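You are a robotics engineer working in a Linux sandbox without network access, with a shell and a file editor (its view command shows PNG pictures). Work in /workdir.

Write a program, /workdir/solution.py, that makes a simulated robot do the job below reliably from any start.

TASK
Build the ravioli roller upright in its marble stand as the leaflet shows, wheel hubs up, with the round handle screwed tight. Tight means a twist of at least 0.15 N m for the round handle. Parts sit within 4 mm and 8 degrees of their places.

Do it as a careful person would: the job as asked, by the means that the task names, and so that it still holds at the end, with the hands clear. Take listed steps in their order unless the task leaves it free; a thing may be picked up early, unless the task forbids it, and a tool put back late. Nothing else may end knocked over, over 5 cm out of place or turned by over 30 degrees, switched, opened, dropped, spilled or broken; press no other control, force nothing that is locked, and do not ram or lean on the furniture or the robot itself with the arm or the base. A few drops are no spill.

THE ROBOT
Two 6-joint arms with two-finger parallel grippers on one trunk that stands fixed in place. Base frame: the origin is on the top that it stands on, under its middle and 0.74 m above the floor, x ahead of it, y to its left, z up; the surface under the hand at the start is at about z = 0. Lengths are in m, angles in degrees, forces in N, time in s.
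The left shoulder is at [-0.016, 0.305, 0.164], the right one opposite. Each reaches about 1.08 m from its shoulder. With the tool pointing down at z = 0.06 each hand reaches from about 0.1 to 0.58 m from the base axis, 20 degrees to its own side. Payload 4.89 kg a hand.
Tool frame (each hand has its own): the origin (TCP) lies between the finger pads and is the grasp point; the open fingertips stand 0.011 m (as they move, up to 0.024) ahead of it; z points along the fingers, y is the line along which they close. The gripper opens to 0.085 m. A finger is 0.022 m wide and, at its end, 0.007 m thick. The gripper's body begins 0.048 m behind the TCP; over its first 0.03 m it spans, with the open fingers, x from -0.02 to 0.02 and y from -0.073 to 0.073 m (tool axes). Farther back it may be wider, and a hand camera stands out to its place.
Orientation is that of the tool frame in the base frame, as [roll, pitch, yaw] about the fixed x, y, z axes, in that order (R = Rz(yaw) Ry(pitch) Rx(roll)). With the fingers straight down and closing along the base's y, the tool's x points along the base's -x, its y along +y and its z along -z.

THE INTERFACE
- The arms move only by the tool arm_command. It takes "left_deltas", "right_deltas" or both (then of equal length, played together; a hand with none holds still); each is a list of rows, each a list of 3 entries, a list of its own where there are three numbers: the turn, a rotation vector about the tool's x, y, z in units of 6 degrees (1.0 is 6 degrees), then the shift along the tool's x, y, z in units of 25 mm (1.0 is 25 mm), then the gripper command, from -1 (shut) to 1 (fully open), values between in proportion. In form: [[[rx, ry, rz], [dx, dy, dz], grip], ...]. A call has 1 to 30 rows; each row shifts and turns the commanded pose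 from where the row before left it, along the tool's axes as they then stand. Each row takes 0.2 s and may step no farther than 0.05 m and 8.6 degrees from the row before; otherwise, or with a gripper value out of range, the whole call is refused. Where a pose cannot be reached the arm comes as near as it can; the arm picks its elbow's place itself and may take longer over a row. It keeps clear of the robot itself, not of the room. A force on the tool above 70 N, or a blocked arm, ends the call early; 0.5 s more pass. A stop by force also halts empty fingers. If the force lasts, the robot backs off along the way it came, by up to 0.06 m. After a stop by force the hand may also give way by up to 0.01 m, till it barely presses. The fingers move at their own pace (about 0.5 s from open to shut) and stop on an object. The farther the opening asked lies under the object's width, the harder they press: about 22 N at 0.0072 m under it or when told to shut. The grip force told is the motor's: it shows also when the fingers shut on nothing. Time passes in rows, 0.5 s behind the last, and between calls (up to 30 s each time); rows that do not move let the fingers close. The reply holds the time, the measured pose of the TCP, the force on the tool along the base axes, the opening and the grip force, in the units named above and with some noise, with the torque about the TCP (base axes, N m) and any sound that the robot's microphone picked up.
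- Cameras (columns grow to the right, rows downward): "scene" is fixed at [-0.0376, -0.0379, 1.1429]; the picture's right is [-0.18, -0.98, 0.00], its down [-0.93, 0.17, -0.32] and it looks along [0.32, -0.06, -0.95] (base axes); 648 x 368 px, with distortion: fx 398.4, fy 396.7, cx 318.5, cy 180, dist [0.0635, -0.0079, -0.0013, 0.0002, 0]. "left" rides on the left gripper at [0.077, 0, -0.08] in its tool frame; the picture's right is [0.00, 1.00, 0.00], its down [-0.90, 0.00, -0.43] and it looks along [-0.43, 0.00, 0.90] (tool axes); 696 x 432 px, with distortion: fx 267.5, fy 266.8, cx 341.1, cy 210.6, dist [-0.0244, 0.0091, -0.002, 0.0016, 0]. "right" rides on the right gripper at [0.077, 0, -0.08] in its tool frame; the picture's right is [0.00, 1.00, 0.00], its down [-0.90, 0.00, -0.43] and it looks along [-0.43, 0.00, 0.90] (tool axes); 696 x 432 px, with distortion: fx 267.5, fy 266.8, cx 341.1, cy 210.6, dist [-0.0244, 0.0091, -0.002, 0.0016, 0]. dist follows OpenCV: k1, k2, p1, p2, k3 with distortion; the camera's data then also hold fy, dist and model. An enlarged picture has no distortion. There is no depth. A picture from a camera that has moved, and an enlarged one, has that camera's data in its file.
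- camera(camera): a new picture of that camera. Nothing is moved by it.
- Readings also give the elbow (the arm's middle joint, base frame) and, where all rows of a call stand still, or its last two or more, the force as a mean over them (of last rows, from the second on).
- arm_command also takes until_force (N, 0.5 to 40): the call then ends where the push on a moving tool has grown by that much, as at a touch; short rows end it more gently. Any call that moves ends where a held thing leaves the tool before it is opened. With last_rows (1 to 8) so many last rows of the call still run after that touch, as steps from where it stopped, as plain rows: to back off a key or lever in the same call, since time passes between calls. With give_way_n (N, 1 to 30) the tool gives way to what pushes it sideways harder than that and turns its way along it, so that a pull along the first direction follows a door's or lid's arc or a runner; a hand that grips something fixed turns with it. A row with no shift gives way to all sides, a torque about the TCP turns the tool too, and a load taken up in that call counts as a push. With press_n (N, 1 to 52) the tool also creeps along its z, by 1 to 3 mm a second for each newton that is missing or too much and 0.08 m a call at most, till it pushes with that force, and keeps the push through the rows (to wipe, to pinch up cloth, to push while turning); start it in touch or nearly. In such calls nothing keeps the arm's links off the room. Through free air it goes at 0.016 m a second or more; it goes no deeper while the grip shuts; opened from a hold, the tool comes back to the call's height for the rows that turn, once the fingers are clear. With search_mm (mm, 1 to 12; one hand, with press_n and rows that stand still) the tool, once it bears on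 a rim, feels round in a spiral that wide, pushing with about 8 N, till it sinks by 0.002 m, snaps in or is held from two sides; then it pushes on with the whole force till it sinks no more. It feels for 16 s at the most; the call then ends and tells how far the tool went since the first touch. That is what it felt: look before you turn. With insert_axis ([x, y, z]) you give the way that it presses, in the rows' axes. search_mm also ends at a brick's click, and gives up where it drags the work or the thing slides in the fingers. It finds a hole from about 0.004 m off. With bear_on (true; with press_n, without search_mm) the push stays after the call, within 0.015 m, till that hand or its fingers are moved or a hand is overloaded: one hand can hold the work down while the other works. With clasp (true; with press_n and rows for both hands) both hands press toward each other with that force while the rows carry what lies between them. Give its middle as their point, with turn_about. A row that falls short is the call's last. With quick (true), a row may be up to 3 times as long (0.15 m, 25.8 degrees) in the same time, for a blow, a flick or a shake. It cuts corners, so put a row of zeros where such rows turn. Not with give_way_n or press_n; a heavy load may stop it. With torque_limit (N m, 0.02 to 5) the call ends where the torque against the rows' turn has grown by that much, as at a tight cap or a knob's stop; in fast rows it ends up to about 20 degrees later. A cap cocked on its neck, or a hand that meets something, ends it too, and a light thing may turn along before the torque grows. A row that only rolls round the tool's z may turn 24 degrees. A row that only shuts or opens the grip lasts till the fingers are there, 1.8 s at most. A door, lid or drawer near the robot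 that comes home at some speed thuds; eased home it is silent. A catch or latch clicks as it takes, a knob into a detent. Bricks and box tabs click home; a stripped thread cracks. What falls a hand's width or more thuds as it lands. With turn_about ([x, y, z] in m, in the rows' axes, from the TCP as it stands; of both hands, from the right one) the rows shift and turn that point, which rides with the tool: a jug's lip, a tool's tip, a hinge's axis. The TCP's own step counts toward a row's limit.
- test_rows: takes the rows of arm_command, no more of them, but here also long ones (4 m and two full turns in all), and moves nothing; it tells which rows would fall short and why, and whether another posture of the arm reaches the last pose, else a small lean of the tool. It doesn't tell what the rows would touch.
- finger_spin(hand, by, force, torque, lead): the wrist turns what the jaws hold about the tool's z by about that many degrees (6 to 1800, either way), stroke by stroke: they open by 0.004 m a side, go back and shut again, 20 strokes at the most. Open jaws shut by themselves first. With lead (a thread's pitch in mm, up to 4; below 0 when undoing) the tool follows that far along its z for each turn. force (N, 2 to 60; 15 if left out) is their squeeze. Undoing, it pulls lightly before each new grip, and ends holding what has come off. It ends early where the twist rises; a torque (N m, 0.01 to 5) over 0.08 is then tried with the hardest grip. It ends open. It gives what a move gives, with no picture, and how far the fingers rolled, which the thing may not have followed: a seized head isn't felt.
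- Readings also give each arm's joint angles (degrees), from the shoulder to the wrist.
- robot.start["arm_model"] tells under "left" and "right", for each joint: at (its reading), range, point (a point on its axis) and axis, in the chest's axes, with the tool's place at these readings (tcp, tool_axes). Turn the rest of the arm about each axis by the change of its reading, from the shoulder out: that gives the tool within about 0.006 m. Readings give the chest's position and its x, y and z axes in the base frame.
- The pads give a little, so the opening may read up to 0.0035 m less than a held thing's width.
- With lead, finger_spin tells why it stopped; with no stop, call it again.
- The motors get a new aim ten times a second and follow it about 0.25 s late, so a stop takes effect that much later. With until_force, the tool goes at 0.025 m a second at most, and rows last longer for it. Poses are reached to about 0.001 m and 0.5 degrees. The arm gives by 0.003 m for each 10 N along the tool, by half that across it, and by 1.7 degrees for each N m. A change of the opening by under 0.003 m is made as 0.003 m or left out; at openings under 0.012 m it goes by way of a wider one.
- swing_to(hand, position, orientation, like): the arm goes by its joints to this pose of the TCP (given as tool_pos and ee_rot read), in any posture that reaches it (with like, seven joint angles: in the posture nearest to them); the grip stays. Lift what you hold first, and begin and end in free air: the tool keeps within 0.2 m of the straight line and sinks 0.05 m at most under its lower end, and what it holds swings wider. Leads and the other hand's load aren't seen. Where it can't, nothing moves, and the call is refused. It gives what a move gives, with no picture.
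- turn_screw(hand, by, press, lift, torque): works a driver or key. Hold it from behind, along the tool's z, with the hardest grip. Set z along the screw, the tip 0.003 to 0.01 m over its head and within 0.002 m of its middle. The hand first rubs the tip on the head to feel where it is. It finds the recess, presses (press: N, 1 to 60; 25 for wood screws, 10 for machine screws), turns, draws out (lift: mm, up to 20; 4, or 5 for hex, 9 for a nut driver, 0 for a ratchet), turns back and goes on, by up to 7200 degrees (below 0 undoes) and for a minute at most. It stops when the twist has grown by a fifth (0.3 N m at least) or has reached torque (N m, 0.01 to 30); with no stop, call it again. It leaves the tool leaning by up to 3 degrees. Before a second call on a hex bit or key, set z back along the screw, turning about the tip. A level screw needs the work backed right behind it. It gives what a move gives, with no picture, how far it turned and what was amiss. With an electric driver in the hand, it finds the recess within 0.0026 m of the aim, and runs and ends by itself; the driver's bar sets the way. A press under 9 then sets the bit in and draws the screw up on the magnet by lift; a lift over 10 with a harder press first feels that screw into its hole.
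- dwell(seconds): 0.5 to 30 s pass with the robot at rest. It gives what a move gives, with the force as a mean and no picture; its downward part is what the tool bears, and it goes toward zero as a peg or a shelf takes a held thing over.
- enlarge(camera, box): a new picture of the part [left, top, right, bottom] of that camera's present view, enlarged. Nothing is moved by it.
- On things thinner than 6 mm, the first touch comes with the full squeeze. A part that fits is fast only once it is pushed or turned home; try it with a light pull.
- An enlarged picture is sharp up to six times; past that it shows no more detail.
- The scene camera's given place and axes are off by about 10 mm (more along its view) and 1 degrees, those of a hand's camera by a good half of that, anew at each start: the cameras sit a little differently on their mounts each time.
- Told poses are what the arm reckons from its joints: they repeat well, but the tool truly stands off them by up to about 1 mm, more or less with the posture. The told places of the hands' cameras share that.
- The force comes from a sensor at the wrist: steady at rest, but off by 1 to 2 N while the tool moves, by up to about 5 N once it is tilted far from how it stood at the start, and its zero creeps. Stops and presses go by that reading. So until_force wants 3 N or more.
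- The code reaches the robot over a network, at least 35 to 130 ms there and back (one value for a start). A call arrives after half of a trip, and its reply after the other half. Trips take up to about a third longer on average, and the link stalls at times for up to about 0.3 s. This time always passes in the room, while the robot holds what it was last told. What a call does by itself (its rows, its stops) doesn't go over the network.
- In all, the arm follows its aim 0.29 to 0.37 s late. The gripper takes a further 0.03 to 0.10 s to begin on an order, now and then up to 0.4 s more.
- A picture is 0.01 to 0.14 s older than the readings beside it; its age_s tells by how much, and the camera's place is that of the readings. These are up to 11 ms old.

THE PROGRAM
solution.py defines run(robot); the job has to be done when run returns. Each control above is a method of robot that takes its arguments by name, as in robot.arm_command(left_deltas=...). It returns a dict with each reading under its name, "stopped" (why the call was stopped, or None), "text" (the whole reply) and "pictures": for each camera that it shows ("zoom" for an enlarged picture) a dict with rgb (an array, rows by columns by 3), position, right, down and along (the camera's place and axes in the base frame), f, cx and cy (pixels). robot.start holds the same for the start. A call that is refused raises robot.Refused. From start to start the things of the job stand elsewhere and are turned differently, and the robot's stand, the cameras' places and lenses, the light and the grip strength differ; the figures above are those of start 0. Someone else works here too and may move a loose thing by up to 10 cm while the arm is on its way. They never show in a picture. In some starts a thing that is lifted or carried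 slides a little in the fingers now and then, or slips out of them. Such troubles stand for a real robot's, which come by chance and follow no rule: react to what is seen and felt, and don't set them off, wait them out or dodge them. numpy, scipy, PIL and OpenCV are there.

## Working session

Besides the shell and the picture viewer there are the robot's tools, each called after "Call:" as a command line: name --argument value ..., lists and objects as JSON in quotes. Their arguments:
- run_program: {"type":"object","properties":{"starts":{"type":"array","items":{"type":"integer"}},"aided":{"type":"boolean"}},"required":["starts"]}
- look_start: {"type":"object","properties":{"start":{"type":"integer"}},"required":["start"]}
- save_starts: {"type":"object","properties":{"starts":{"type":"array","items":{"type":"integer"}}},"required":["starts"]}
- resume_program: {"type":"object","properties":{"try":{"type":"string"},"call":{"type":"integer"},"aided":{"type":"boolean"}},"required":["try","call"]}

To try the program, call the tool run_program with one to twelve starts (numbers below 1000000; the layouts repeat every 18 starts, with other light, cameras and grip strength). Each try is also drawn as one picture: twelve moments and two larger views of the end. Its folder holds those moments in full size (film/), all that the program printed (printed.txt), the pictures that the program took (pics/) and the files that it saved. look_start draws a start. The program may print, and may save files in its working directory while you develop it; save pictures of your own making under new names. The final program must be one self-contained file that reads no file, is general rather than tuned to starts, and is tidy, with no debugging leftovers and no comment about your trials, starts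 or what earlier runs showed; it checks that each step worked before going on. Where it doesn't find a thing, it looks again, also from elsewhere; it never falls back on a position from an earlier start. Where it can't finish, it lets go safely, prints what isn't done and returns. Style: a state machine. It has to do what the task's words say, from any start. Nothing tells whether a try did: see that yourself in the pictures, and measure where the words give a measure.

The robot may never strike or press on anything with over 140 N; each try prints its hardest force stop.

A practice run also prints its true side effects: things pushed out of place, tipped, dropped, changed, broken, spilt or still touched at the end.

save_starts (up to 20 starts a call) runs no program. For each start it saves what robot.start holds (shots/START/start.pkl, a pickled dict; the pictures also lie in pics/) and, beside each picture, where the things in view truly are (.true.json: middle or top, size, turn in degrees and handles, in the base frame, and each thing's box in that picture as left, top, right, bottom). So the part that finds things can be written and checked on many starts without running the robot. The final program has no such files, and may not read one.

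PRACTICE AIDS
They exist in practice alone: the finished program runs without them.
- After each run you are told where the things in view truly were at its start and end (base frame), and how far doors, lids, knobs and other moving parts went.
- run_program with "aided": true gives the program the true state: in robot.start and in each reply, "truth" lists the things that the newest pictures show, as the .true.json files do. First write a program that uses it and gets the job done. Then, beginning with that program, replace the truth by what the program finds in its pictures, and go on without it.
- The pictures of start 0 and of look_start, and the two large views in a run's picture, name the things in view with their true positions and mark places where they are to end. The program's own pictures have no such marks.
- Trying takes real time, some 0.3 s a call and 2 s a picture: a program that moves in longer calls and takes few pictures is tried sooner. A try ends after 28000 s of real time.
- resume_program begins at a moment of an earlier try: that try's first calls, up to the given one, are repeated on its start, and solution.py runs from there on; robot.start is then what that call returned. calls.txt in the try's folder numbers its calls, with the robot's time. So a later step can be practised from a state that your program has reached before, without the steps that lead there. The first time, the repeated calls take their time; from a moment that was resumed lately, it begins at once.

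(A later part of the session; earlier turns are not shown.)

```bash
cd /workdir && ls && wc -l src/*.py && cat x.sh && cat src/10_head.py src/20_model.py
```

```text
exp
pics
runs
shots
solution.py
src
start0
tools
v
x.sh
  121 src/10_head.py
  353 src/20_model.py
  250 src/25_view.py
  151 src/30_arm.py
  198 src/40_grasp.py
  292 src/50_find.py
  350 src/80_job.py
 1715 total
#!/bin/bash
cd /workdir; cat src/[1-8]*.py exp/dev.py exp/$1.py > solution.py
"""Builds the ravioli roller upright in its marble stand.

The hand cameras find the parts and are calibrated on the marble's pattern. Wheels and spacers
are held with the hand leaning, so that the rod passes in front of it and each can be carried
down to its seat. A part that can't be taken that way where it lies is first set on a free spot.
Every move is checked against a model of the robot and of the things around it.
"""
import itertools
from collections import Counter, namedtuple
from enum import Enum, auto
from functools import cached_property

import cv2
import numpy as np
from scipy.optimize import least_squares
from scipy.spatial.transform import Rotation

MM = 0.001
EYE = np.eye(3)
UP = EYE[2]
HANDS = ("left", "right")
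SIDE = {"left": 1, "right": -1}

# The parts. A part's frame has its origin in the middle of its foot and z along its axis.
Shape = namedtuple("Shape", "name height width hue")
SHAPES = {
    "axle": Shape("axle", 0.240, 0.022, 0.47),
    "wheel": Shape("fluted wheel", 0.013, 0.020, 0.78),
    "long": Shape("long spacer", 0.030, 0.025, 0.62),
    "short": Shape("short spacer", 0.016, 0.025, 0.47),
    "handle": Shape("round handle", 0.070, 0.026, 0.47),
}
LEAFLET = ("axle", "wheel", "long", "wheel", "short", "wheel", "short", "wheel", "long", "wheel", "handle")
AXLE_WOOD = 0.072
WHEEL_RADIUS = 0.028
RIM_HEIGHT = 0.0018
ROD_RADIUS = 0.004
BORE_RADIUS = 0.0045
THREAD_PITCH_MM = 1.25
BOARD_HALF = np.array([0.15, 0.31])
BOARD_TOP = 0.012
STAND_HALF = 0.068
STAND_TOP = BOARD_TOP + 0.040
SOCKET_FLOOR = STAND_TOP - 0.028
TIP_HEIGHT = SOCKET_FLOOR + SHAPES["axle"].height


class Setback(Exception):
    """A step did not work; the state machine decides how to go on."""


# ---------------------------------------------------------------- frames

def unit(v):
    v = np.asarray(v, float)
    return v / np.linalg.norm(v, axis=-1, keepdims=True)


def turn(rotation_vector):
    return Rotation.from_rotvec(rotation_vector).as_matrix()


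def turn_of(matrix):
    return Rotation.from_matrix(matrix).as_rotvec()


def about(axis, degrees):
    return turn(np.asarray(axis, float) * np.radians(degrees))


def angle_between(a, b):
    return np.degrees(np.arccos(np.clip(unit(a) @ unit(b), -1, 1)))


def axes_along(z):
    """Axes whose third one is z, with the first one as near to straight up as it can be."""
    z = unit(z)
    x = UP if abs(z[2]) < 0.7 else EYE[0]
    x = unit(x - z * (x @ z))
    return np.column_stack([x, np.cross(z, x), z])


class Pose:
    def __init__(self, p=(0, 0, 0), R=EYE):
        self.p, self.R = np.array(p, float), np.array(R, float)

    def __matmul__(self, other):
        return Pose(self.p + self.R @ other.p, self.R @ other.R)

    def inverse(self):
        return Pose(-self.R.T @ self.p, self.R.T)

    def apply(self, points):
        return np.asarray(points) @ self.R.T + self.p

    def local(self, points):
        return (np.asarray(points) - self.p) @ self.R

    def shifted(self, by):
        return Pose(self.p + by, self.R)

    def spun(self, degrees):
        return Pose(self.p, self.R @ about(UP, degrees))

    def toward(self, other, share):
        return Pose(self.p + (other.p - self.p) * share, self.R @ turn(turn_of(self.R.T @ other.R) * share))

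    def gap(self, other):
        """Distance and angle in degrees to another pose."""
        return np.linalg.norm(other.p - self.p), np.degrees(np.linalg.norm(turn_of(self.R.T @ other.R)))

    @property
    def z(self):
        return self.R[:, 2]


def tool_axes(azimuth, lean):
    """The tool pointing down with its camera toward the azimuth, then leaning so that the camera rises."""
    return about(UP, azimuth) @ np.diag([1.0, -1.0, -1.0]) @ about(EYE[1], lean)


# ---------------------------------------------------------------- the robot's shape

UPPER_ARM, FOREARM, WRIST_OFFSET, WRIST_LINK, TOOL_LENGTH = 0.425, 0.392, 0.134, 0.100, 0.242
JOINT_LOW = np.array([-160.0, -85.0, 15.0, -58.0, 18.0, -170.0])
JOINT_HIGH = np.array([160.0, 100.0, 160.0, 255.0, 162.0, 170.0])
CAMERA_MOUNT = Pose([0.077, 0, -0.08], np.column_stack([[0, 1, 0], unit([-0.9026, 0, -0.4305]),
                                                        unit([-0.4305, 0, 0.9026])]))
FULL_OPENING = 0.085


def arm_base(hand):
    return np.array([0.06, 0.42 * SIDE[hand], 0.164])


def forward(hand, joints):
    """For rows of joint angles: TCP places, tool axes and the links as capsules (end, end, radius)."""
    side, base = SIDE[hand], arm_base(hand)
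    q = np.radians(np.atleast_2d(joints)).T[:, :, None]
    out = EYE[0] * np.cos(q[0]) - side * EYE[1] * np.sin(q[0])
    across = np.cross(UP, out)
    inner = -side * across
    link = [out * np.sin(a) + UP * np.cos(a) for a in (q[1], q[1] + q[2], q[1] + q[2] - q[3] + np.pi / 2)]
    elbow = base + UPPER_ARM * link[0]
    wrist = elbow + FOREARM * link[1]
    centre = wrist + WRIST_OFFSET * inner + WRIST_LINK * link[2]
    z = inner * np.cos(q[4]) - np.cross(link[2], across) * np.sin(q[4])
    x = -link[2] * np.cos(q[5]) + side * np.cross(z, link[2]) * np.sin(q[5])
    shoulder = base + 0 * out
    capsules = [(shoulder - 0.12 * UP, shoulder + 0.02 * UP, 0.068),
                (shoulder, shoulder + 0.158 * inner, 0.062),
                (shoulder + 0.138 * inner, elbow + 0.138 * inner, 0.055),
                (elbow + 0.02 * inner, elbow + 0.147 * inner, 0.060),
                (elbow + 0.007 * inner, wrist + 0.007 * inner, 0.042),
                (wrist - 0.013 * inner, wrist + 0.127 * inner, 0.043),
                (centre - 0.112 * link[2], centre + 0.010 * link[2], 0.043),
                (centre - 0.020 * z, centre + 0.080 * z, 0.043)]
    return centre + TOOL_LENGTH * z, np.stack([x, np.cross(z, x), z], -1), capsules


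def tool_pose(hand, joints):
    p, R, _ = forward(hand, joints)
    return Pose(p[0], R[0])


def inverse(hand, poses):
    """Rows of joint angles for tool poses, elbow up; NaN where a pose is out of reach."""
    side = SIDE[hand]
    R = np.array([pose.R for pose in poses])
    x, z = R[:, :, 0], R[:, :, 2]
    centre = np.array([pose.p for pose in poses]) - TOOL_LENGTH * z - arm_base(hand)

    def dot(a, b):
        return (a * b).sum(-1)

    with np.errstate(invalid="ignore", divide="ignore"):
        heading = np.arctan2(centre[:, 1], centre[:, 0]) + side * np.arcsin(WRIST_OFFSET / np.hypot(*centre.T[:2]))
        out = np.column_stack([np.cos(heading), np.sin(heading), 0 * heading])
        across = np.cross(UP, out)
        link = unit(np.cross(z, across))
        wrist = centre - WRIST_LINK * link
        reach, height = dot(wrist, out), wrist[:, 2]
        bend = np.arccos((reach ** 2 + height ** 2 - UPPER_ARM ** 2 - FOREARM ** 2) / (2 * UPPER_ARM * FOREARM))
        lift = np.arctan2(reach, height) - np.arctan2(FOREARM * np.sin(bend), UPPER_ARM + FOREARM * np.cos(bend))
        pitch = lift + bend + np.pi / 2 - np.arctan2(dot(link, out), link[:, 2])
        q = np.degrees(np.column_stack([-side * heading, lift, bend, (pitch + 1.3) % (2 * np.pi) - 1.3,
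                                        np.arccos(-side * dot(z, across)),
                                        -side * np.arctan2(dot(np.cross(-link, x), z), dot(-link, x))]))
        q[~((q >= JOINT_LOW) & (q <= JOINT_HIGH)).all(1)] = np.nan
    return q


def fingertip(opening):
    """How far the fingertips stand ahead of the TCP."""
    return 0.024 - 0.057 + np.sqrt(0.057 ** 2 - (opening / 2 - 0.0064) ** 2)


def hand_spheres(opening):
    """The hand as rows of x, y, z, radius and the room that each sphere is to be given."""
    half, tip = opening / 2 / MM, fingertip(opening) / MM
    outer, inner = np.array([half + 24, tip - 49]), np.array([half + 6.5, tip - 43])
    finger = [(x, half + y, tip, 0, 0) for x in (-11, 0, 11) for y in (0, 7)]
    finger += [(x, half + 3.5, tip - z, 3.5, 0) for x in (-8, 0, 8) for z in (3.5, 10, 17, 25, 33)]
    finger += [(0, half + 7, tip - z, 8, 0) for z in (12, 22, 32)]
    for x in (-8, 8):
        finger += [(x, *inner, 8, 2), (x, *outer, 9, 2), (x, *(inner + (13, -67)) / 2, 11, 2)]
        finger += [(x, *(outer + ((64, -68) - outer) * t), 11, 2) for t in (0.5, 1)]
    rows = finger + [(x, -y, z, r, room) for x, y, z, r, room in finger]
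    rows += [(0, y, -68, 20, 2) for y in (-22, 0, 22)]
    rows += [(-43, y, z, 13, 3) for y in (-7, 7) for z in (-74, -94)]
    rows += [(-54, y, z, 0, 3) for y in (-14, 14) for z in (-63, -104)]
    rows += [(0, 0, z, 41, 4) for z in (-105, -130)]
    rows += [(79, 0, -82, 21, 2), (50, 0, -99, 10, 2)]
    return np.array(rows, float) * MM


class Solid:
    """A box or a cylinder along z, with rounded edges; a cylinder of no radius is a capsule."""

    def __init__(self, pose, half, rounding=0.0):
        self.pose, self.half, self.rounding = pose, np.array(half, float), rounding
        extent = self.half if len(half) == 3 else self.half[[0, 0, 1]]
        self.reach = np.abs(pose.R) @ extent + rounding

    @classmethod
    def capsule(cls, a, b, radius):
        a, b = np.ravel(a), np.ravel(b)
        return cls(Pose((a + b) / 2, axes_along(b - a)), (0, np.linalg.norm(b - a) / 2), radius)

    def distance(self, points):
        p = np.abs(self.pose.local(points))
        if len(self.half) == 2:
            p = np.stack([np.hypot(p[..., 0], p[..., 1]), p[..., 2]], -1)
        p -= self.half
        return np.linalg.norm(np.maximum(p, 0), axis=-1) + np.minimum(p.max(-1), 0) - self.rounding

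    def hides(self, points, eye, margin):
        """Which points lie behind the solid, made smaller by the margin, as seen from the eye."""
        start = self.pose.local(points)
        way = self.pose.local(eye) - start + 1e-12
        half = self.half + self.rounding - margin
        if len(half) == 3:
            ends = (np.array([-half, half])[:, None] - start) / way
        else:
            square, lead = (way[:, :2] ** 2).sum(1), (start * way)[:, :2].sum(1)
            root = np.sqrt(np.maximum(lead ** 2 - square * ((start[:, :2] ** 2).sum(1) - half[0] ** 2), 0))
            ends = np.array([np.column_stack([(side * root - lead) / square, (side * half[1] - start[:, 2]) / way[:, 2]])
                             for side in (-1, 1)])
        return np.maximum(ends.min(0).max(1), 0) < np.minimum(ends.max(0).min(1), 1)


def link_solids(hand, joints):
    return [Solid.capsule(*capsule) for capsule in forward(hand, joints)[2]]


def arm_solids(hand, joints):
    tool = tool_pose(hand, joints)
    return link_solids(hand, joints) + [Solid(tool @ Pose([0.02, 0, -0.10]), (0.08, 0.04, 0.045)),
                                        Solid(tool @ Pose([0, 0, -0.03]), (0.02, 0.075, 0.054))]


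def gripper_solids(tool, opening):
    """The gripper as its own camera sees it, a little larger than it is."""
    half, tip = opening / 2 / MM, fingertip(opening) / MM
    bars = [((half + 3.5, tip + 2), (half + 3.5, tip - 40), 13, 5.5),
            ((half + 10, tip - 4), (half + 14, tip - 50), 15, 9),
            ((half + 7, tip - 38), (13, -67), 21, 7),
            ((half + 22, tip - 42), (64, -68), 16, 12),
            ((20, -48), (20, -100), 24, 24)]
    solids = []
    for (a, b, width, thickness), side in itertools.product(bars, (-1, 1)):
        a, b = (np.array([0, y * side, z]) * MM for y, z in (a, b))
        along = unit(b - a)
        solids.append(Solid(tool @ Pose((a + b) / 2, np.column_stack([EYE[0], np.cross(along, EYE[0]), along])),
                            (width * MM, thickness * MM, np.linalg.norm(b - a) / 2)))
    return solids


POST = [Solid(Pose([-0.002, 0, 0.04]), (0.052, 0.04)),
        Solid(Pose([-0.03, 0, 0.098]), (0.104, 0.032, 0.016)),
        Solid.capsule([-0.007, 0, 0.1], [-0.23, 0, 1.1], 0.03)]


# ---------------------------------------------------------------- what stands around

class Part:
    def __init__(self, kind, pose):
        self.kind, self.shape, self.pose = kind, SHAPES[kind], pose

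    @property
    def middle(self):
        return self.pose.apply([0, 0, (AXLE_WOOD if self.kind == "axle" else self.shape.height) / 2])

    def solids(self):
        def piece(low, high, *across):
            return Solid(self.pose @ Pose([0, 0, (low + high) / 2]), (*across, (high - low) / 2))

        half, height = self.shape.width / 2, self.shape.height
        if self.kind == "axle":
            return [piece(0, AXLE_WOOD, half, half), piece(AXLE_WOOD, height, ROD_RADIUS)]
        if self.kind == "wheel":
            return [piece(0, 0.0035, WHEEL_RADIUS), piece(0, height, half)]
        return [piece(0, height, half)]

    def spheres(self):
        """The part in its own frame, in the form of hand_spheres."""
        half, height = self.shape.width / 2, self.shape.height
        if self.kind == "wheel":
            rows = [(0.02 * np.cos(a), 0.02 * np.sin(a), 0.004, 0.01) for a in np.arange(8) * np.pi / 4]
        elif self.kind == "axle":
            rows = [(0, 0, z, 0.016 if z < AXLE_WOOD else 0.008) for z in np.arange(0.01, height, 0.015)]
        else:
            rows = [(0, 0, z, half * 1.2) for z in np.arange(0.007, height, 0.008)]
        return np.column_stack([rows, np.zeros(len(rows))])


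class Scene:
    """What is known of the things on the table."""

    def __init__(self):
        self.board = None
        self.stand = None
        self.surveyed = False
        self.loose = []
        self.built = []
        self.clutter = []
        self.floors = [Solid(Pose([0.3, 0, -0.5]), (2, 2, 0.5))]

    def set_board(self, pose):
        self.board = pose
        self.floors[1:] = [Solid(pose, (*BOARD_HALF, BOARD_TOP))]

    def set_stand(self, pose):
        self.stand = pose
        for part in self.built:
            part.pose = pose.shifted(UP * part.pose.p[2])

    def seat(self):
        """Where the foot of the next part is to sit."""
        heights = [AXLE_WOOD if part.kind == "axle" else part.shape.height for part in self.built]
        return self.stand.shifted(UP * (SOCKET_FLOOR + sum(heights)))

    def zones(self):
        """Where the arms keep out: beyond the work space, and around the wall, the leaflet and the cloths."""
        zones = [Solid(Pose([-0.9, 0, 0]), (0.5, 2, 2))]
        zones += [Solid(Pose([0, 1.38 * side, 0]), (2, 0.5, 2)) for side in (-1, 1)]
        if self.board is None:
            return zones + [Solid(Pose([x, 0, 0]), (0.5, 2, z)) for x, z in ((0.85, 0.27), (1.12, 2))]
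        slope = about(EYE[1], -55)
        far, end = BOARD_HALF
        return zones + [
            Solid(self.board @ Pose([0.865, 0, 0]), (0.5, 2, 2)),
            Solid(self.board @ Pose([far + 0.012, 0.255, 0], slope) @ Pose([0.17, 0, -0.1]), (0.175, 0.29, 0.1)),
            Solid(self.board @ Pose([far + 0.14, -0.14, 0]), (0.005, 0.025, 0.02), 0.09),
            Solid(self.board @ Pose([0.1, -end - 0.24, 0]), (0.15, 0.12, 0.04), 0.04)]

    def things(self, without=()):
        solids = list(POST)
        if self.stand is not None and self.stand not in without:
            solids.append(Solid(self.stand, (STAND_HALF, STAND_HALF, STAND_TOP)))
        for part in self.loose + self.built:
            if part not in without:
                solids += part.solids()
        return solids

    def solids(self, without=()):
        unseen = [] if self.surveyed else [Solid(Pose(), (2, 2, 0.08))]
        return self.floors + self.zones() + self.things(without) + self.clutter + unseen

    def support(self, points):
        """Height of the surface under points."""
        on_board = (np.abs(self.board.local(points)[..., :2]) < BOARD_HALF).all(-1)
        on_stand = (np.abs(self.stand.local(points)[..., :2]) < STAND_HALF).all(-1)
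        return np.maximum(on_board * BOARD_TOP, on_stand * STAND_TOP)


ARM_ROOM = 0.010
ENOUGH_ROOM = 0.030


def arm_spheres(capsules):
    """Spheres along the capsules: their centres by posture, their radii and their links' numbers."""
    centres, radii, links = [], [], []
    for number, (a, b, radius) in enumerate(capsules):
        count = int(np.linalg.norm(a[0] - b[0]) / 0.04) + 2
        centres += [a + (b - a) * t for t in np.linspace(0, 1, count)]
        radii += [radius] * count
        links += [number] * count
    return np.stack(centres, 1), np.array(radii), np.array(links)


def clearance(hand, joints, spheres, solids):
    """The least spare room of each posture, with these spheres on the tool; below zero it is not safe."""
    joints = np.atleast_2d(joints)
    result = np.full(len(joints), -1.0)
    valid = ~np.isnan(joints).any(1)
    if not valid.any():
        return result
    p, R, capsules = forward(hand, joints[valid])
    centres, radii, links = arm_spheres(capsules)
    moving = links >= 2
    points = np.concatenate([centres[:, moving], np.einsum("nij,kj->nki", R, spheres[:, :3]) + p[:, None]], 1)
    radii = np.concatenate([radii[moving] + ARM_ROOM, spheres[:, 3] + spheres[:, 4]])
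    links = np.concatenate([links[moving], np.full(len(spheres), len(capsules))])
    room = np.full(points.shape[:2], ENOUGH_ROOM)
    for solid in solids:
        near = (np.abs(points - solid.pose.p) < solid.reach + (radii + ENOUGH_ROOM)[:, None]).all(-1)
        if near.any():
            room[near] = np.minimum(room[near], solid.distance(points[near]) - radii[np.nonzero(near)[1]])
    for number, first in ((0, 5), (1, 5), (2, 5), (4, 8)):
        a, b, radius = capsules[number]
        offset, span = points[:, links >= first] - a[:, None], (b - a)[:, None]
        share = np.clip((offset * span).sum(-1) / (span * span).sum(-1), 0, 1)
        gap = np.linalg.norm(offset - share[..., None] * span, axis=-1) - radius - radii[links >= first] - 0.004
        room[:, links >= first] = np.minimum(room[:, links >= first], gap)
    result[valid] = room.min(1)
    return result


# ---------------------------------------------------------------- paths

TRAVEL_ROOM = 0.012
JOINT_LEVER = np.array([1.0, 1.0, 0.8, 0.5, 0.45, 0.2])


def joint_distance(a, b):
    return np.linalg.norm((np.asarray(a) - b) * JOINT_LEVER, axis=-1)


def plan_path(hand, start, goal, spheres, solids, rng):
    """Corners of a free path in joint space, or None."""
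    at_ends = clearance(hand, [start, goal], spheres, solids)

    def free(a, b):
        steps = np.linspace(a, b, int(joint_distance(a, b) / 1.2) + 2)
        wanted = np.minimum.reduce([np.full(len(steps), TRAVEL_ROOM)] + [
            room - MM + joint_distance(steps, end) * 0.0006 for end, room in zip((start, goal), at_ends)])
        return all((clearance(hand, steps[k], spheres, solids) >= wanted[k]).all()
                   for k in (slice(4, None, 8), slice(None)) if len(steps[k]))

    def shortened(path):
        kept = [0]
        while kept[-1] < len(path) - 1:
            kept.append(next(k for k in range(len(path) - 1, kept[-1], -1)
                             if k == kept[-1] + 1 or free(path[kept[-1]], path[k])))
        return [path[k] for k in kept]

    if free(start, goal):
        return [start, goal]
    ends = [tool_pose(hand, q) for q in (start, goal)]
    for height in (0.16, 0.24, 0.32, 0.40):
        raised = inverse(hand, [pose.shifted(UP * max(height - pose.p[2], 0.01)) for pose in ends])
        path = [start, *raised[~np.isnan(raised).any(1)], goal]
        if all(free(a, b) for a, b in zip(path, path[1:])):
            return shortened(path)

    low = np.maximum(np.minimum(start, goal) - (35, 45, 45, 50, 45, 50), JOINT_LOW)
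    high = np.minimum(np.maximum(start, goal) + (35, 20, 25, 50, 45, 50), JOINT_HIGH)
    trees = ([[start]], [[goal]])
    for attempt in range(500):
        grown, other = trees[attempt % 2], trees[1 - attempt % 2]
        aim = rng.uniform(low, high)
        branch = min(grown, key=lambda path: joint_distance(path[-1], aim))
        new = branch[-1] + (aim - branch[-1]) * min(1, rng.uniform(6, 30) / joint_distance(branch[-1], aim))
        if not free(branch[-1], new):
            continue
        grown.append(branch + [new])
        meeting = min(other, key=lambda path: joint_distance(path[-1], new))
        if free(new, meeting[-1]):
            path = grown[-1] + meeting[::-1]
            return shortened(path if attempt % 2 == 0 else path[::-1])
    return None
```

```bash
cd /workdir && cat src/25_view.py src/30_arm.py
```

```text
# ---------------------------------------------------------------- pictures

FAINT = 0.07        # the contrast at which an edge counts half


class View:
    """An undistorted picture, the place of its camera and the solids that may hide things in it."""

    def __init__(self, picture, tool, mount, white, screens):
        self.rgb, self.focal, self.centre = picture["rgb"], picture["f"], np.array([picture["cx"], picture["cy"]])
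        self.tool, self.camera, self.white, self.screens = tool, tool @ mount, white, screens
        self.size = np.array(self.rgb.shape[1::-1])
        self.smoothed = {}

    def project(self, points):
        local = self.camera.local(points)
        return local[..., :2] / np.maximum(local[..., 2:], MM) * self.focal + self.centre

    def rays(self, pixels):
        flat = (np.asarray(pixels, float) - self.centre) / self.focal
        return np.concatenate([flat, np.ones_like(flat[..., :1])], -1) @ self.camera.R.T

    def on_level(self, pixels, height):
        rays = self.rays(pixels)
        return self.camera.p + rays * (height - self.camera.p[2]) / np.minimum(rays[..., 2:], -MM)

    def pixel_size(self, point):
        return max(self.camera.local(point)[2], 0.01) / self.focal

    def shows(self, points):
        pixels = self.project(points)
        shown = ((pixels > 3) & (pixels < self.size - 4)).all(1)
        low, high = np.minimum(points.min(0), self.camera.p), np.maximum(points.max(0), self.camera.p)
        for solid in self.screens:
            if (solid.pose.p + solid.reach > low).all() and (solid.pose.p - solid.reach < high).all():
                shown &= ~solid.hides(points, self.camera.p, MM)
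        return shown

    def sample(self, image, points):
        """The image's values where a two-dimensional array of points shows."""
        pixels = self.project(points).astype(np.float32)
        return cv2.remap(image, pixels[..., 0], pixels[..., 1], cv2.INTER_LINEAR, borderMode=cv2.BORDER_REPLICATE)

    def cover(self, points, grown=0.0):
        """Mask of the convex outline of the points, grown by so many pixels."""
        mask = np.zeros(self.rgb.shape[:2], np.uint8)
        hull = cv2.convexHull(np.clip(self.project(points), -4000, 4000).round().astype(np.int32))
        cv2.fillConvexPoly(mask, hull, 1)
        cv2.polylines(mask, [hull], True, 1, int(2 * grown) + 1)
        return mask > 0

    def balanced(self, blur):
        return (cv2.GaussianBlur(self.rgb.astype(np.float32), (0, 0), blur) + 6) / self.white

    @cached_property
    def colours(self):
        """Warmth (red over blue: high on wood and brass) and hue (0 on red, 1 on yellow)."""
        red, green, blue = cv2.split(np.log(self.balanced(1.0)))
        return red - blue, (green - blue) / np.maximum(red - blue, 0.1)

    def tones(self, blur):
        """Brightness and two colour ratios, scaled so that their steps are contrasts."""
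        blur = 2 ** (round(2 * np.log2(max(blur, 1.0))) / 2)
        if blur not in self.smoothed:
            red, green, blue = cv2.split(self.balanced(blur))
            light = (red + green + blue) / 3
            total = light + 0.08
            tones = cv2.merge([np.sqrt(total) * 2.5, 1.5 * (red - blue) / total, (2 * green - red - blue) / total])
            self.smoothed[blur] = tones * 2.5 * blur
        return self.smoothed[blur]

    def edge_field(self, blur):
        """Strength (0 to 1) and doubled direction of the edge at each pixel, as complex numbers."""
        key = ("field", round(2 * np.log2(max(blur, 1.0))))
        if key not in self.smoothed:
            tones = self.tones(blur)
            slope = (cv2.Sobel(tones, -1, 1, 0) + 1j * cv2.Sobel(tones, -1, 0, 1)) / 8
            field = (slope ** 2).sum(2) / ((np.abs(slope) ** 2).sum(2) + FAINT ** 2)
            field[[0, -1]] = field[:, [0, -1]] = 0
            self.smoothed[key] = field.astype(np.complex64)
        return self.smoothed[key]


def white_of(rgb):
    """The colour of the brightest large things in a picture: the table, the marble and the paper."""
    smooth = cv2.GaussianBlur(rgb.astype(np.float32), (0, 0), 2) + 6
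    bright = smooth.min(2)
    return np.median(smooth[bright >= np.percentile(bright, 70)], 0)


# ---------------------------------------------------------------- the outlines of things

# bodies: corner points of convex pieces; creases: other edges; solids: what hides the figure's own edges;
# spacing: how far apart the edges are sampled; bulk: corner points of all that is wood or brass
Figure = namedtuple("Figure", "bodies creases solids spacing bulk", defaults=[None])


def ring(radius, height):
    angles = np.linspace(0, 2 * np.pi, 49)
    return np.column_stack([radius * np.cos(angles), radius * np.sin(angles), 0 * angles + height])


def turned(*profile):
    return np.vstack([ring(radius * MM, height * MM) for radius, height in profile])


def rectangle(half_x, half_y, height, rounding=0.0):
    angles = np.radians([90 * corner + part for corner in range(4) for part in (1, 30, 60, 89)] + [1])
    x, y = np.cos(angles), np.sin(angles)
    return np.column_stack([np.sign(x) * (half_x - rounding) + rounding * x,
                            np.sign(y) * (half_y - rounding) + rounding * y, 0 * x + height])


def part_figure(kind):
    def solid(low, high, *across):
        return Solid(Pose([0, 0, (low + high) / 2 * MM]), np.array([*across, (high - low) / 2]) * MM)

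    if kind == "axle":
        wood = np.vstack([rectangle(half, half, z, MM) for half, z in
                          ((0.009, 0), (0.011, 0.002), (0.011, AXLE_WOOD - 0.002), (0.009, AXLE_WOOD))])
        return Figure([wood, turned((4, 72), (4, 239))], [], [solid(1, 71, 10.5, 10.5), solid(71, 239, 4)], 0.003, wood)
    if kind == "handle":
        bodies = [turned((10.5, 0), (10.5, 15)), turned((11, 15), (12.9, 22), (12.9, 62.5), (10.5, 68.5), (9, 70))]
        return Figure(bodies, [], [solid(0, 68.5, 10.5), solid(22, 62.5, 12.9)], 0.002, np.vstack(bodies))
    half, height = SHAPES[kind].width / 2, SHAPES[kind].height
    rings = [ring(radius, z) for radius in (half, BORE_RADIUS) for z in (0, height)]
    core = solid(0, height / MM, half / MM)
    if kind == "wheel":
        rim = ring(WHEEL_RADIUS, RIM_HEIGHT)
        return Figure([], [rim, *rings[1:]], [core, solid(1.3, 2.3, 26)], 0.0015, np.vstack([rim, rings[1]]))
    return Figure([np.vstack(rings[:2])], rings, [core], 0.0015, np.vstack(rings[:2]))


FIGURES = {kind: part_figure(kind) for kind in SHAPES}
TIP_FIGURE = Figure([turned((4, -1.35), (4, -6))], [ring(0.00265, 0), ring(ROD_RADIUS, -0.00135)], [], 0.0005)
SOCKET_FIGURE = Figure([], [rectangle(0.0125, 0.0125, STAND_TOP)], [], 0.0012)
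STAND_FIGURE = Figure([], [rectangle(STAND_HALF, STAND_HALF, STAND_TOP - MM)] + SOCKET_FIGURE.creases, [], 0.006)
BOARD_FIGURE = Figure([], [rectangle(*BOARD_HALF, BOARD_TOP - MM, 0.012)], [], 0.015)


def visible_edges(view, figure, pose):
    """Points on the edges that the view should show of a figure, and the directions across these edges."""
    eye = pose.local(view.camera.p)
    lines = list(figure.creases)
    for body in figure.bodies:
        local = view.camera.local(pose.apply(body))
        hull = cv2.convexHull((local[:, :2] / np.maximum(local[:, 2:], MM)).astype(np.float32), returnPoints=False)
        lines.append(body[np.append(hull, hull[0])])
    points, tangents = [], []
    for line in lines:
        steps = np.diff(line, axis=0)
        ends = np.cumsum(np.linalg.norm(steps, axis=1))
        marks = np.arange(figure.spacing / 2, ends[-1], figure.spacing)
        piece = np.searchsorted(ends, marks)
        tangents.append(unit(steps[piece]))
        points.append(line[piece + 1] - tangents[-1] * (ends[piece] - marks)[:, None])
    points, tangents = np.vstack(points), np.vstack(tangents)
    across = np.cross(unit(points - eye), tangents)
    shown = (np.linalg.norm(across, axis=1) > 0.25) & view.shows(pose.apply(points))
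    for solid in figure.solids:
        shown &= ~solid.hides(points, eye, 0.3 * MM)
    return pose.apply(points[shown]), unit(across[shown]) @ pose.R.T


def edge_scores(views, figure, pose, shifts, blur):
    """How well the pictures show the figure's edges, from 0 to 1, for each shift of the pose."""
    total, count = np.zeros(len(shifts)), 10
    for view in views:
        points, across = visible_edges(view, figure, pose)
        if not len(points):
            continue
        tangents = np.cross(unit(points - view.camera.p), across)
        normals = (view.project(points + tangents * 0.1 * MM) - view.project(points)) @ [1j, -1]
        field = view.edge_field(blur / view.pixel_size(points.mean(0)))
        x, y, z = (view.camera.local(points).T.astype(np.float32)[:, None]
                   + (shifts @ view.camera.R).T.astype(np.float32)[:, :, None])
        scale = view.focal / np.maximum(z, MM)
        columns, rows = (np.clip(v * scale + np.float32(middle + 0.5), 0, size - 1).astype(np.int32)
                         for v, middle, size in zip((x, y), view.centre, view.size))
        total += (field[rows, columns] @ (np.conj(normals) / np.abs(normals)).astype(np.complex64) ** 2).real
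        count += len(points)
    return total / count


def grid(reach, step, axes=EYE[:2]):
    marks = np.arange(-int(reach / step), int(reach / step) + 1) * step
    flat = np.stack(np.meshgrid(marks, marks), -1).reshape(-1, 2)
    return flat[np.linalg.norm(flat, axis=1) <= reach] @ axes


def search(views, figure, poses, shifts, blur):
    """Each pose shifted to where it fits best, the best first."""
    scores = [edge_scores(views, figure, pose, shifts, blur) for pose in poses]
    order = sorted(range(len(poses)), key=lambda k: -scores[k].max())
    return [poses[k].shifted(shifts[scores[k].argmax()]) for k in order]


def edge_gaps(view, points, across, reach):
    """How far across each point the nearest clear edge lies, and how far it can be trusted."""
    pixel = view.pixel_size(points.mean(0))
    reach = max(reach, 3.5 * pixel)
    marks = np.linspace(-reach, reach, 41)
    profiles = view.sample(view.tones(reach / pixel / 7), points[:, None] + across[:, None] * marks[:, None])
    contrast = np.linalg.norm(profiles[:, 4:] - profiles[:, :-4], axis=2) * pixel / (marks[4] - marks[0])
    before, here, after = contrast[:, :-2], contrast[:, 1:-1], contrast[:, 2:]
    marks = marks[3:-3]
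    trust = (here > before) * (here >= after) * here ** 2 / (here ** 2 + FAINT ** 2)
    best = np.arange(len(points)), (trust * here ** 0.3 * np.exp(-1.5 * (marks / reach) ** 2)).argmax(1)
    between = (after - before)[best] / np.maximum(2 * (2 * here - before - after)[best], 1e-9)
    return marks[best[1]] + np.clip(between, -1, 1) * (marks[1] - marks[0]), trust[best], reach


def refine(views, figure, pose, pivot, leeway, reach, axes=EYE):
    """Moves a figure onto the edges in the pictures.

    leeway tells how far it is likely to be off: three shifts along the axes (mm) and three turns
    about them (degrees), through the pivot.
    """
    spread = np.concatenate([np.multiply(leeway[:3], MM), np.radians(leeway[3:])])
    twist = np.zeros(6)

    def moved():
        turning = turn(axes @ twist[3:])
        return Pose(pivot + axes @ twist[:3] + turning @ (pose.p - pivot), turning @ pose.R)

    for share in (1, 0.7, 0.45, 0.3, 0.2, 0.2):
        rows = []
        for view in views:
            points, across = visible_edges(view, figure, moved())
            if len(points):
                gaps, trust, used = edge_gaps(view, points, across, max(reach * share, 0.6 * MM))
                lever = np.cross(points - pivot - axes @ twist[:3], across)
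                rows.append(np.column_stack([across @ axes, lever @ axes, gaps, trust, 0 * gaps + used / 4]))
        if not rows:
            break
        rows = np.vstack(rows)
        effect, (gaps, trust, scatter) = rows[:, :6], rows[:, 6:].T
        step = np.zeros(6)
        for softness in (4, 2, 1, 1):
            weights = trust / (1 + ((gaps - effect @ step) / (softness * scatter)) ** 2) ** 2
            weighted = effect.T * weights / scatter ** 2 * 25 / len(gaps)
            step = np.linalg.solve(weighted @ effect + np.diag(spread ** -2), weighted @ gaps - twist / spread ** 2)
        twist += step
    return moved()


def edge_score(views, figure, pose):
    return edge_scores(views, figure, pose, np.zeros((1, 3)), 0.2 * MM)[0]


# ---------------------------------------------------------------- moving an arm

ROW_SHIFT, ROW_TURN, MOST_ROWS = 0.025, 6.0, 30
PARKED = np.array([80.0, -42.0, 102.0, 60.0, 90.0, 60.0])


class Arm:
    """One arm with its hand, its camera and what it holds."""

    def __init__(self, robot, hand, scene, readings):
        self.robot, self.hand, self.scene, self.readings = robot, hand, scene, readings
        self.other = None
        self.mount = CAMERA_MOUNT
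        self.calibrated = False
        self.lens = robot.start["pictures"][hand]
        self.white = white_of(self.lens["rgb"])
        self.asked_opening = FULL_OPENING
        self.held = None            # the part in the fingers
        self.in_hand = None         # its pose in the tool frame
        self.failed_grasps = []
        self.rng = np.random.default_rng(0)

    def reading(self, name):
        return np.array(self.readings[f"{self.hand}_{name}"], float)

    @property
    def pose(self):
        return Pose(self.reading("tool_pos"), Rotation.from_euler("xyz", self.reading("ee_rot"), True).as_matrix())

    @property
    def joints(self):
        return self.reading("joint angles")[[0, 1, 3, 4, 5, 6]]

    @property
    def opening(self):
        return float(self.reading("opening"))

    def call(self, control, **arguments):
        reply = getattr(self.robot, control)(**arguments)
        self.readings.update(reply)
        return reply

    def spheres(self):
        spheres = hand_spheres(self.opening)
        if self.held is None:
            return spheres
        load = self.held.spheres()
        load[:, :3] = self.in_hand.apply(load[:, :3])
        return np.vstack([spheres, load])

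    def obstacles(self, without=(), other_parked=True):
        joints = PARKED if other_parked else self.other.joints
        return self.scene.solids(without) + arm_solids(self.other.hand, joints)

    def look(self, point=None, radius=None, without=()):
        """A view of all that the camera sees, or of what lies within a radius of a point."""
        size = np.array(self.lens["rgb"].shape[1::-1])
        low, high = np.zeros(2), size
        if point is not None:
            whole = View(self.lens, self.pose, self.mount, self.white, [])
            pixels = whole.project(Pose(point, axes_along(point - whole.camera.p)).apply(ring(radius, 0)))
            low, high = np.clip(pixels.min(0), 0, size - 60), np.clip(pixels.max(0), 60, size)
        picture = self.robot.enlarge(camera=self.hand, box=[int(v) for v in (*low, *high)])["pictures"]["zoom"]
        screens = (gripper_solids(self.pose, self.opening) + link_solids(self.hand, self.joints)
                   + arm_solids(self.other.hand, self.other.joints) + self.scene.things(without))
        if self.held is not None and self.held not in without:
            screens += Part(self.held.kind, self.pose @ self.in_hand).solids()
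        return View(picture, self.pose, self.mount, self.white, screens)

    def rows(self, poses):
        """Rows for arm_command that lead through the poses."""
        rows, at = [], self.pose
        grip = float(np.clip(2 * self.asked_opening / FULL_OPENING - 1, -1, 1))
        for goal in poses:
            distance, angle = at.gap(goal)
            count, start = int(max(distance / 0.049, angle / 8.4)) + 1, at
            for k in range(count):
                after = start.toward(goal, (k + 1) / count)
                step = at.inverse() @ after
                rows.append([(np.degrees(turn_of(step.R)) / ROW_TURN).tolist(), (step.p / ROW_SHIFT).tolist(), grip])
                at = after
        return rows

    def command(self, poses, **options):
        """Runs one call; tells why it ended early, or None."""
        return self.call("arm_command", **{f"{self.hand}_deltas": self.rows(poses)}, **options)["stopped"]

    def follow(self, poses):
        count = -(-len(poses) // (MOST_ROWS - 3))
        for chunk in np.array_split(np.arange(len(poses)), count):
            stopped = self.command([poses[k] for k in chunk])
            distance, angle = self.pose.gap(poses[chunk[-1]])
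            if stopped or distance > 0.008 or angle > 4:
                raise Setback(f"the {self.hand} arm did not get where it was sent ({stopped})")

    def between(self, goal, step):
        start = self.pose
        distance, angle = start.gap(goal)
        count = min(int(max(distance / step, angle / 6)) + 1, MOST_ROWS - 2)
        return [start.toward(goal, (k + 1) / count) for k in range(count)]

    def straight(self, goal, step=0.02):
        self.follow(self.between(goal, step))

    def settle(self, goal):
        """Goes straight to a near pose and takes out what is left of the error."""
        for _ in range(3):
            distance, angle = self.pose.gap(goal)
            if distance < 0.3 * MM and angle < 0.25:
                return
            self.straight(goal, 0.015)

    def feel(self, goal, force=5.0, step=0.004):
        """Goes straight toward a pose till the tool touches something; tells why it stopped, or None."""
        return self.command(self.between(goal, step), until_force=force)

    def grip(self, opening):
        self.asked_opening = min(opening, FULL_OPENING)
        self.rest()

    def rest(self):
        self.command([self.pose])

    def has_hold(self, width):
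        return 0.88 * width - 0.002 < self.opening < 1.05 * width + 0.0015

    def travel(self, joints):
        """Goes to a posture by a free path, after the other arm has made room."""
        self.other.park()
        self.run_path(joints, self.obstacles())

    def park(self):
        if joint_distance(self.joints, PARKED) > 3:
            self.run_path(PARKED, self.obstacles(other_parked=False))

    def run_path(self, goal, solids):
        path = plan_path(self.hand, self.joints, goal, self.spheres(), solids, self.rng)
        if path is None:
            raise Setback(f"no free path for the {self.hand} arm")
        pace = 0.03 if self.held else 0.042
        for a, b in zip(path, path[1:]):
            dense = np.linspace(a, b, 60)
            p, R, _ = forward(self.hand, dense)
            turns = np.degrees(np.linalg.norm(turn_of(R[:-1].transpose(0, 2, 1) @ R[1:]), axis=1))
            effort = np.maximum.reduce([np.linalg.norm(np.diff(p, axis=0), axis=1) / pace, turns / 7.5,
                                        np.abs(np.diff(dense, axis=0)).max(1) / 9])
            effort = np.concatenate([[0], np.cumsum(effort)])
            marks = np.interp(np.linspace(0, effort[-1], int(effort[-1]) + 2)[1:], effort, np.linspace(0, 1, 60))
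            self.follow([tool_pose(self.hand, a + (b - a) * t) for t in marks])
```

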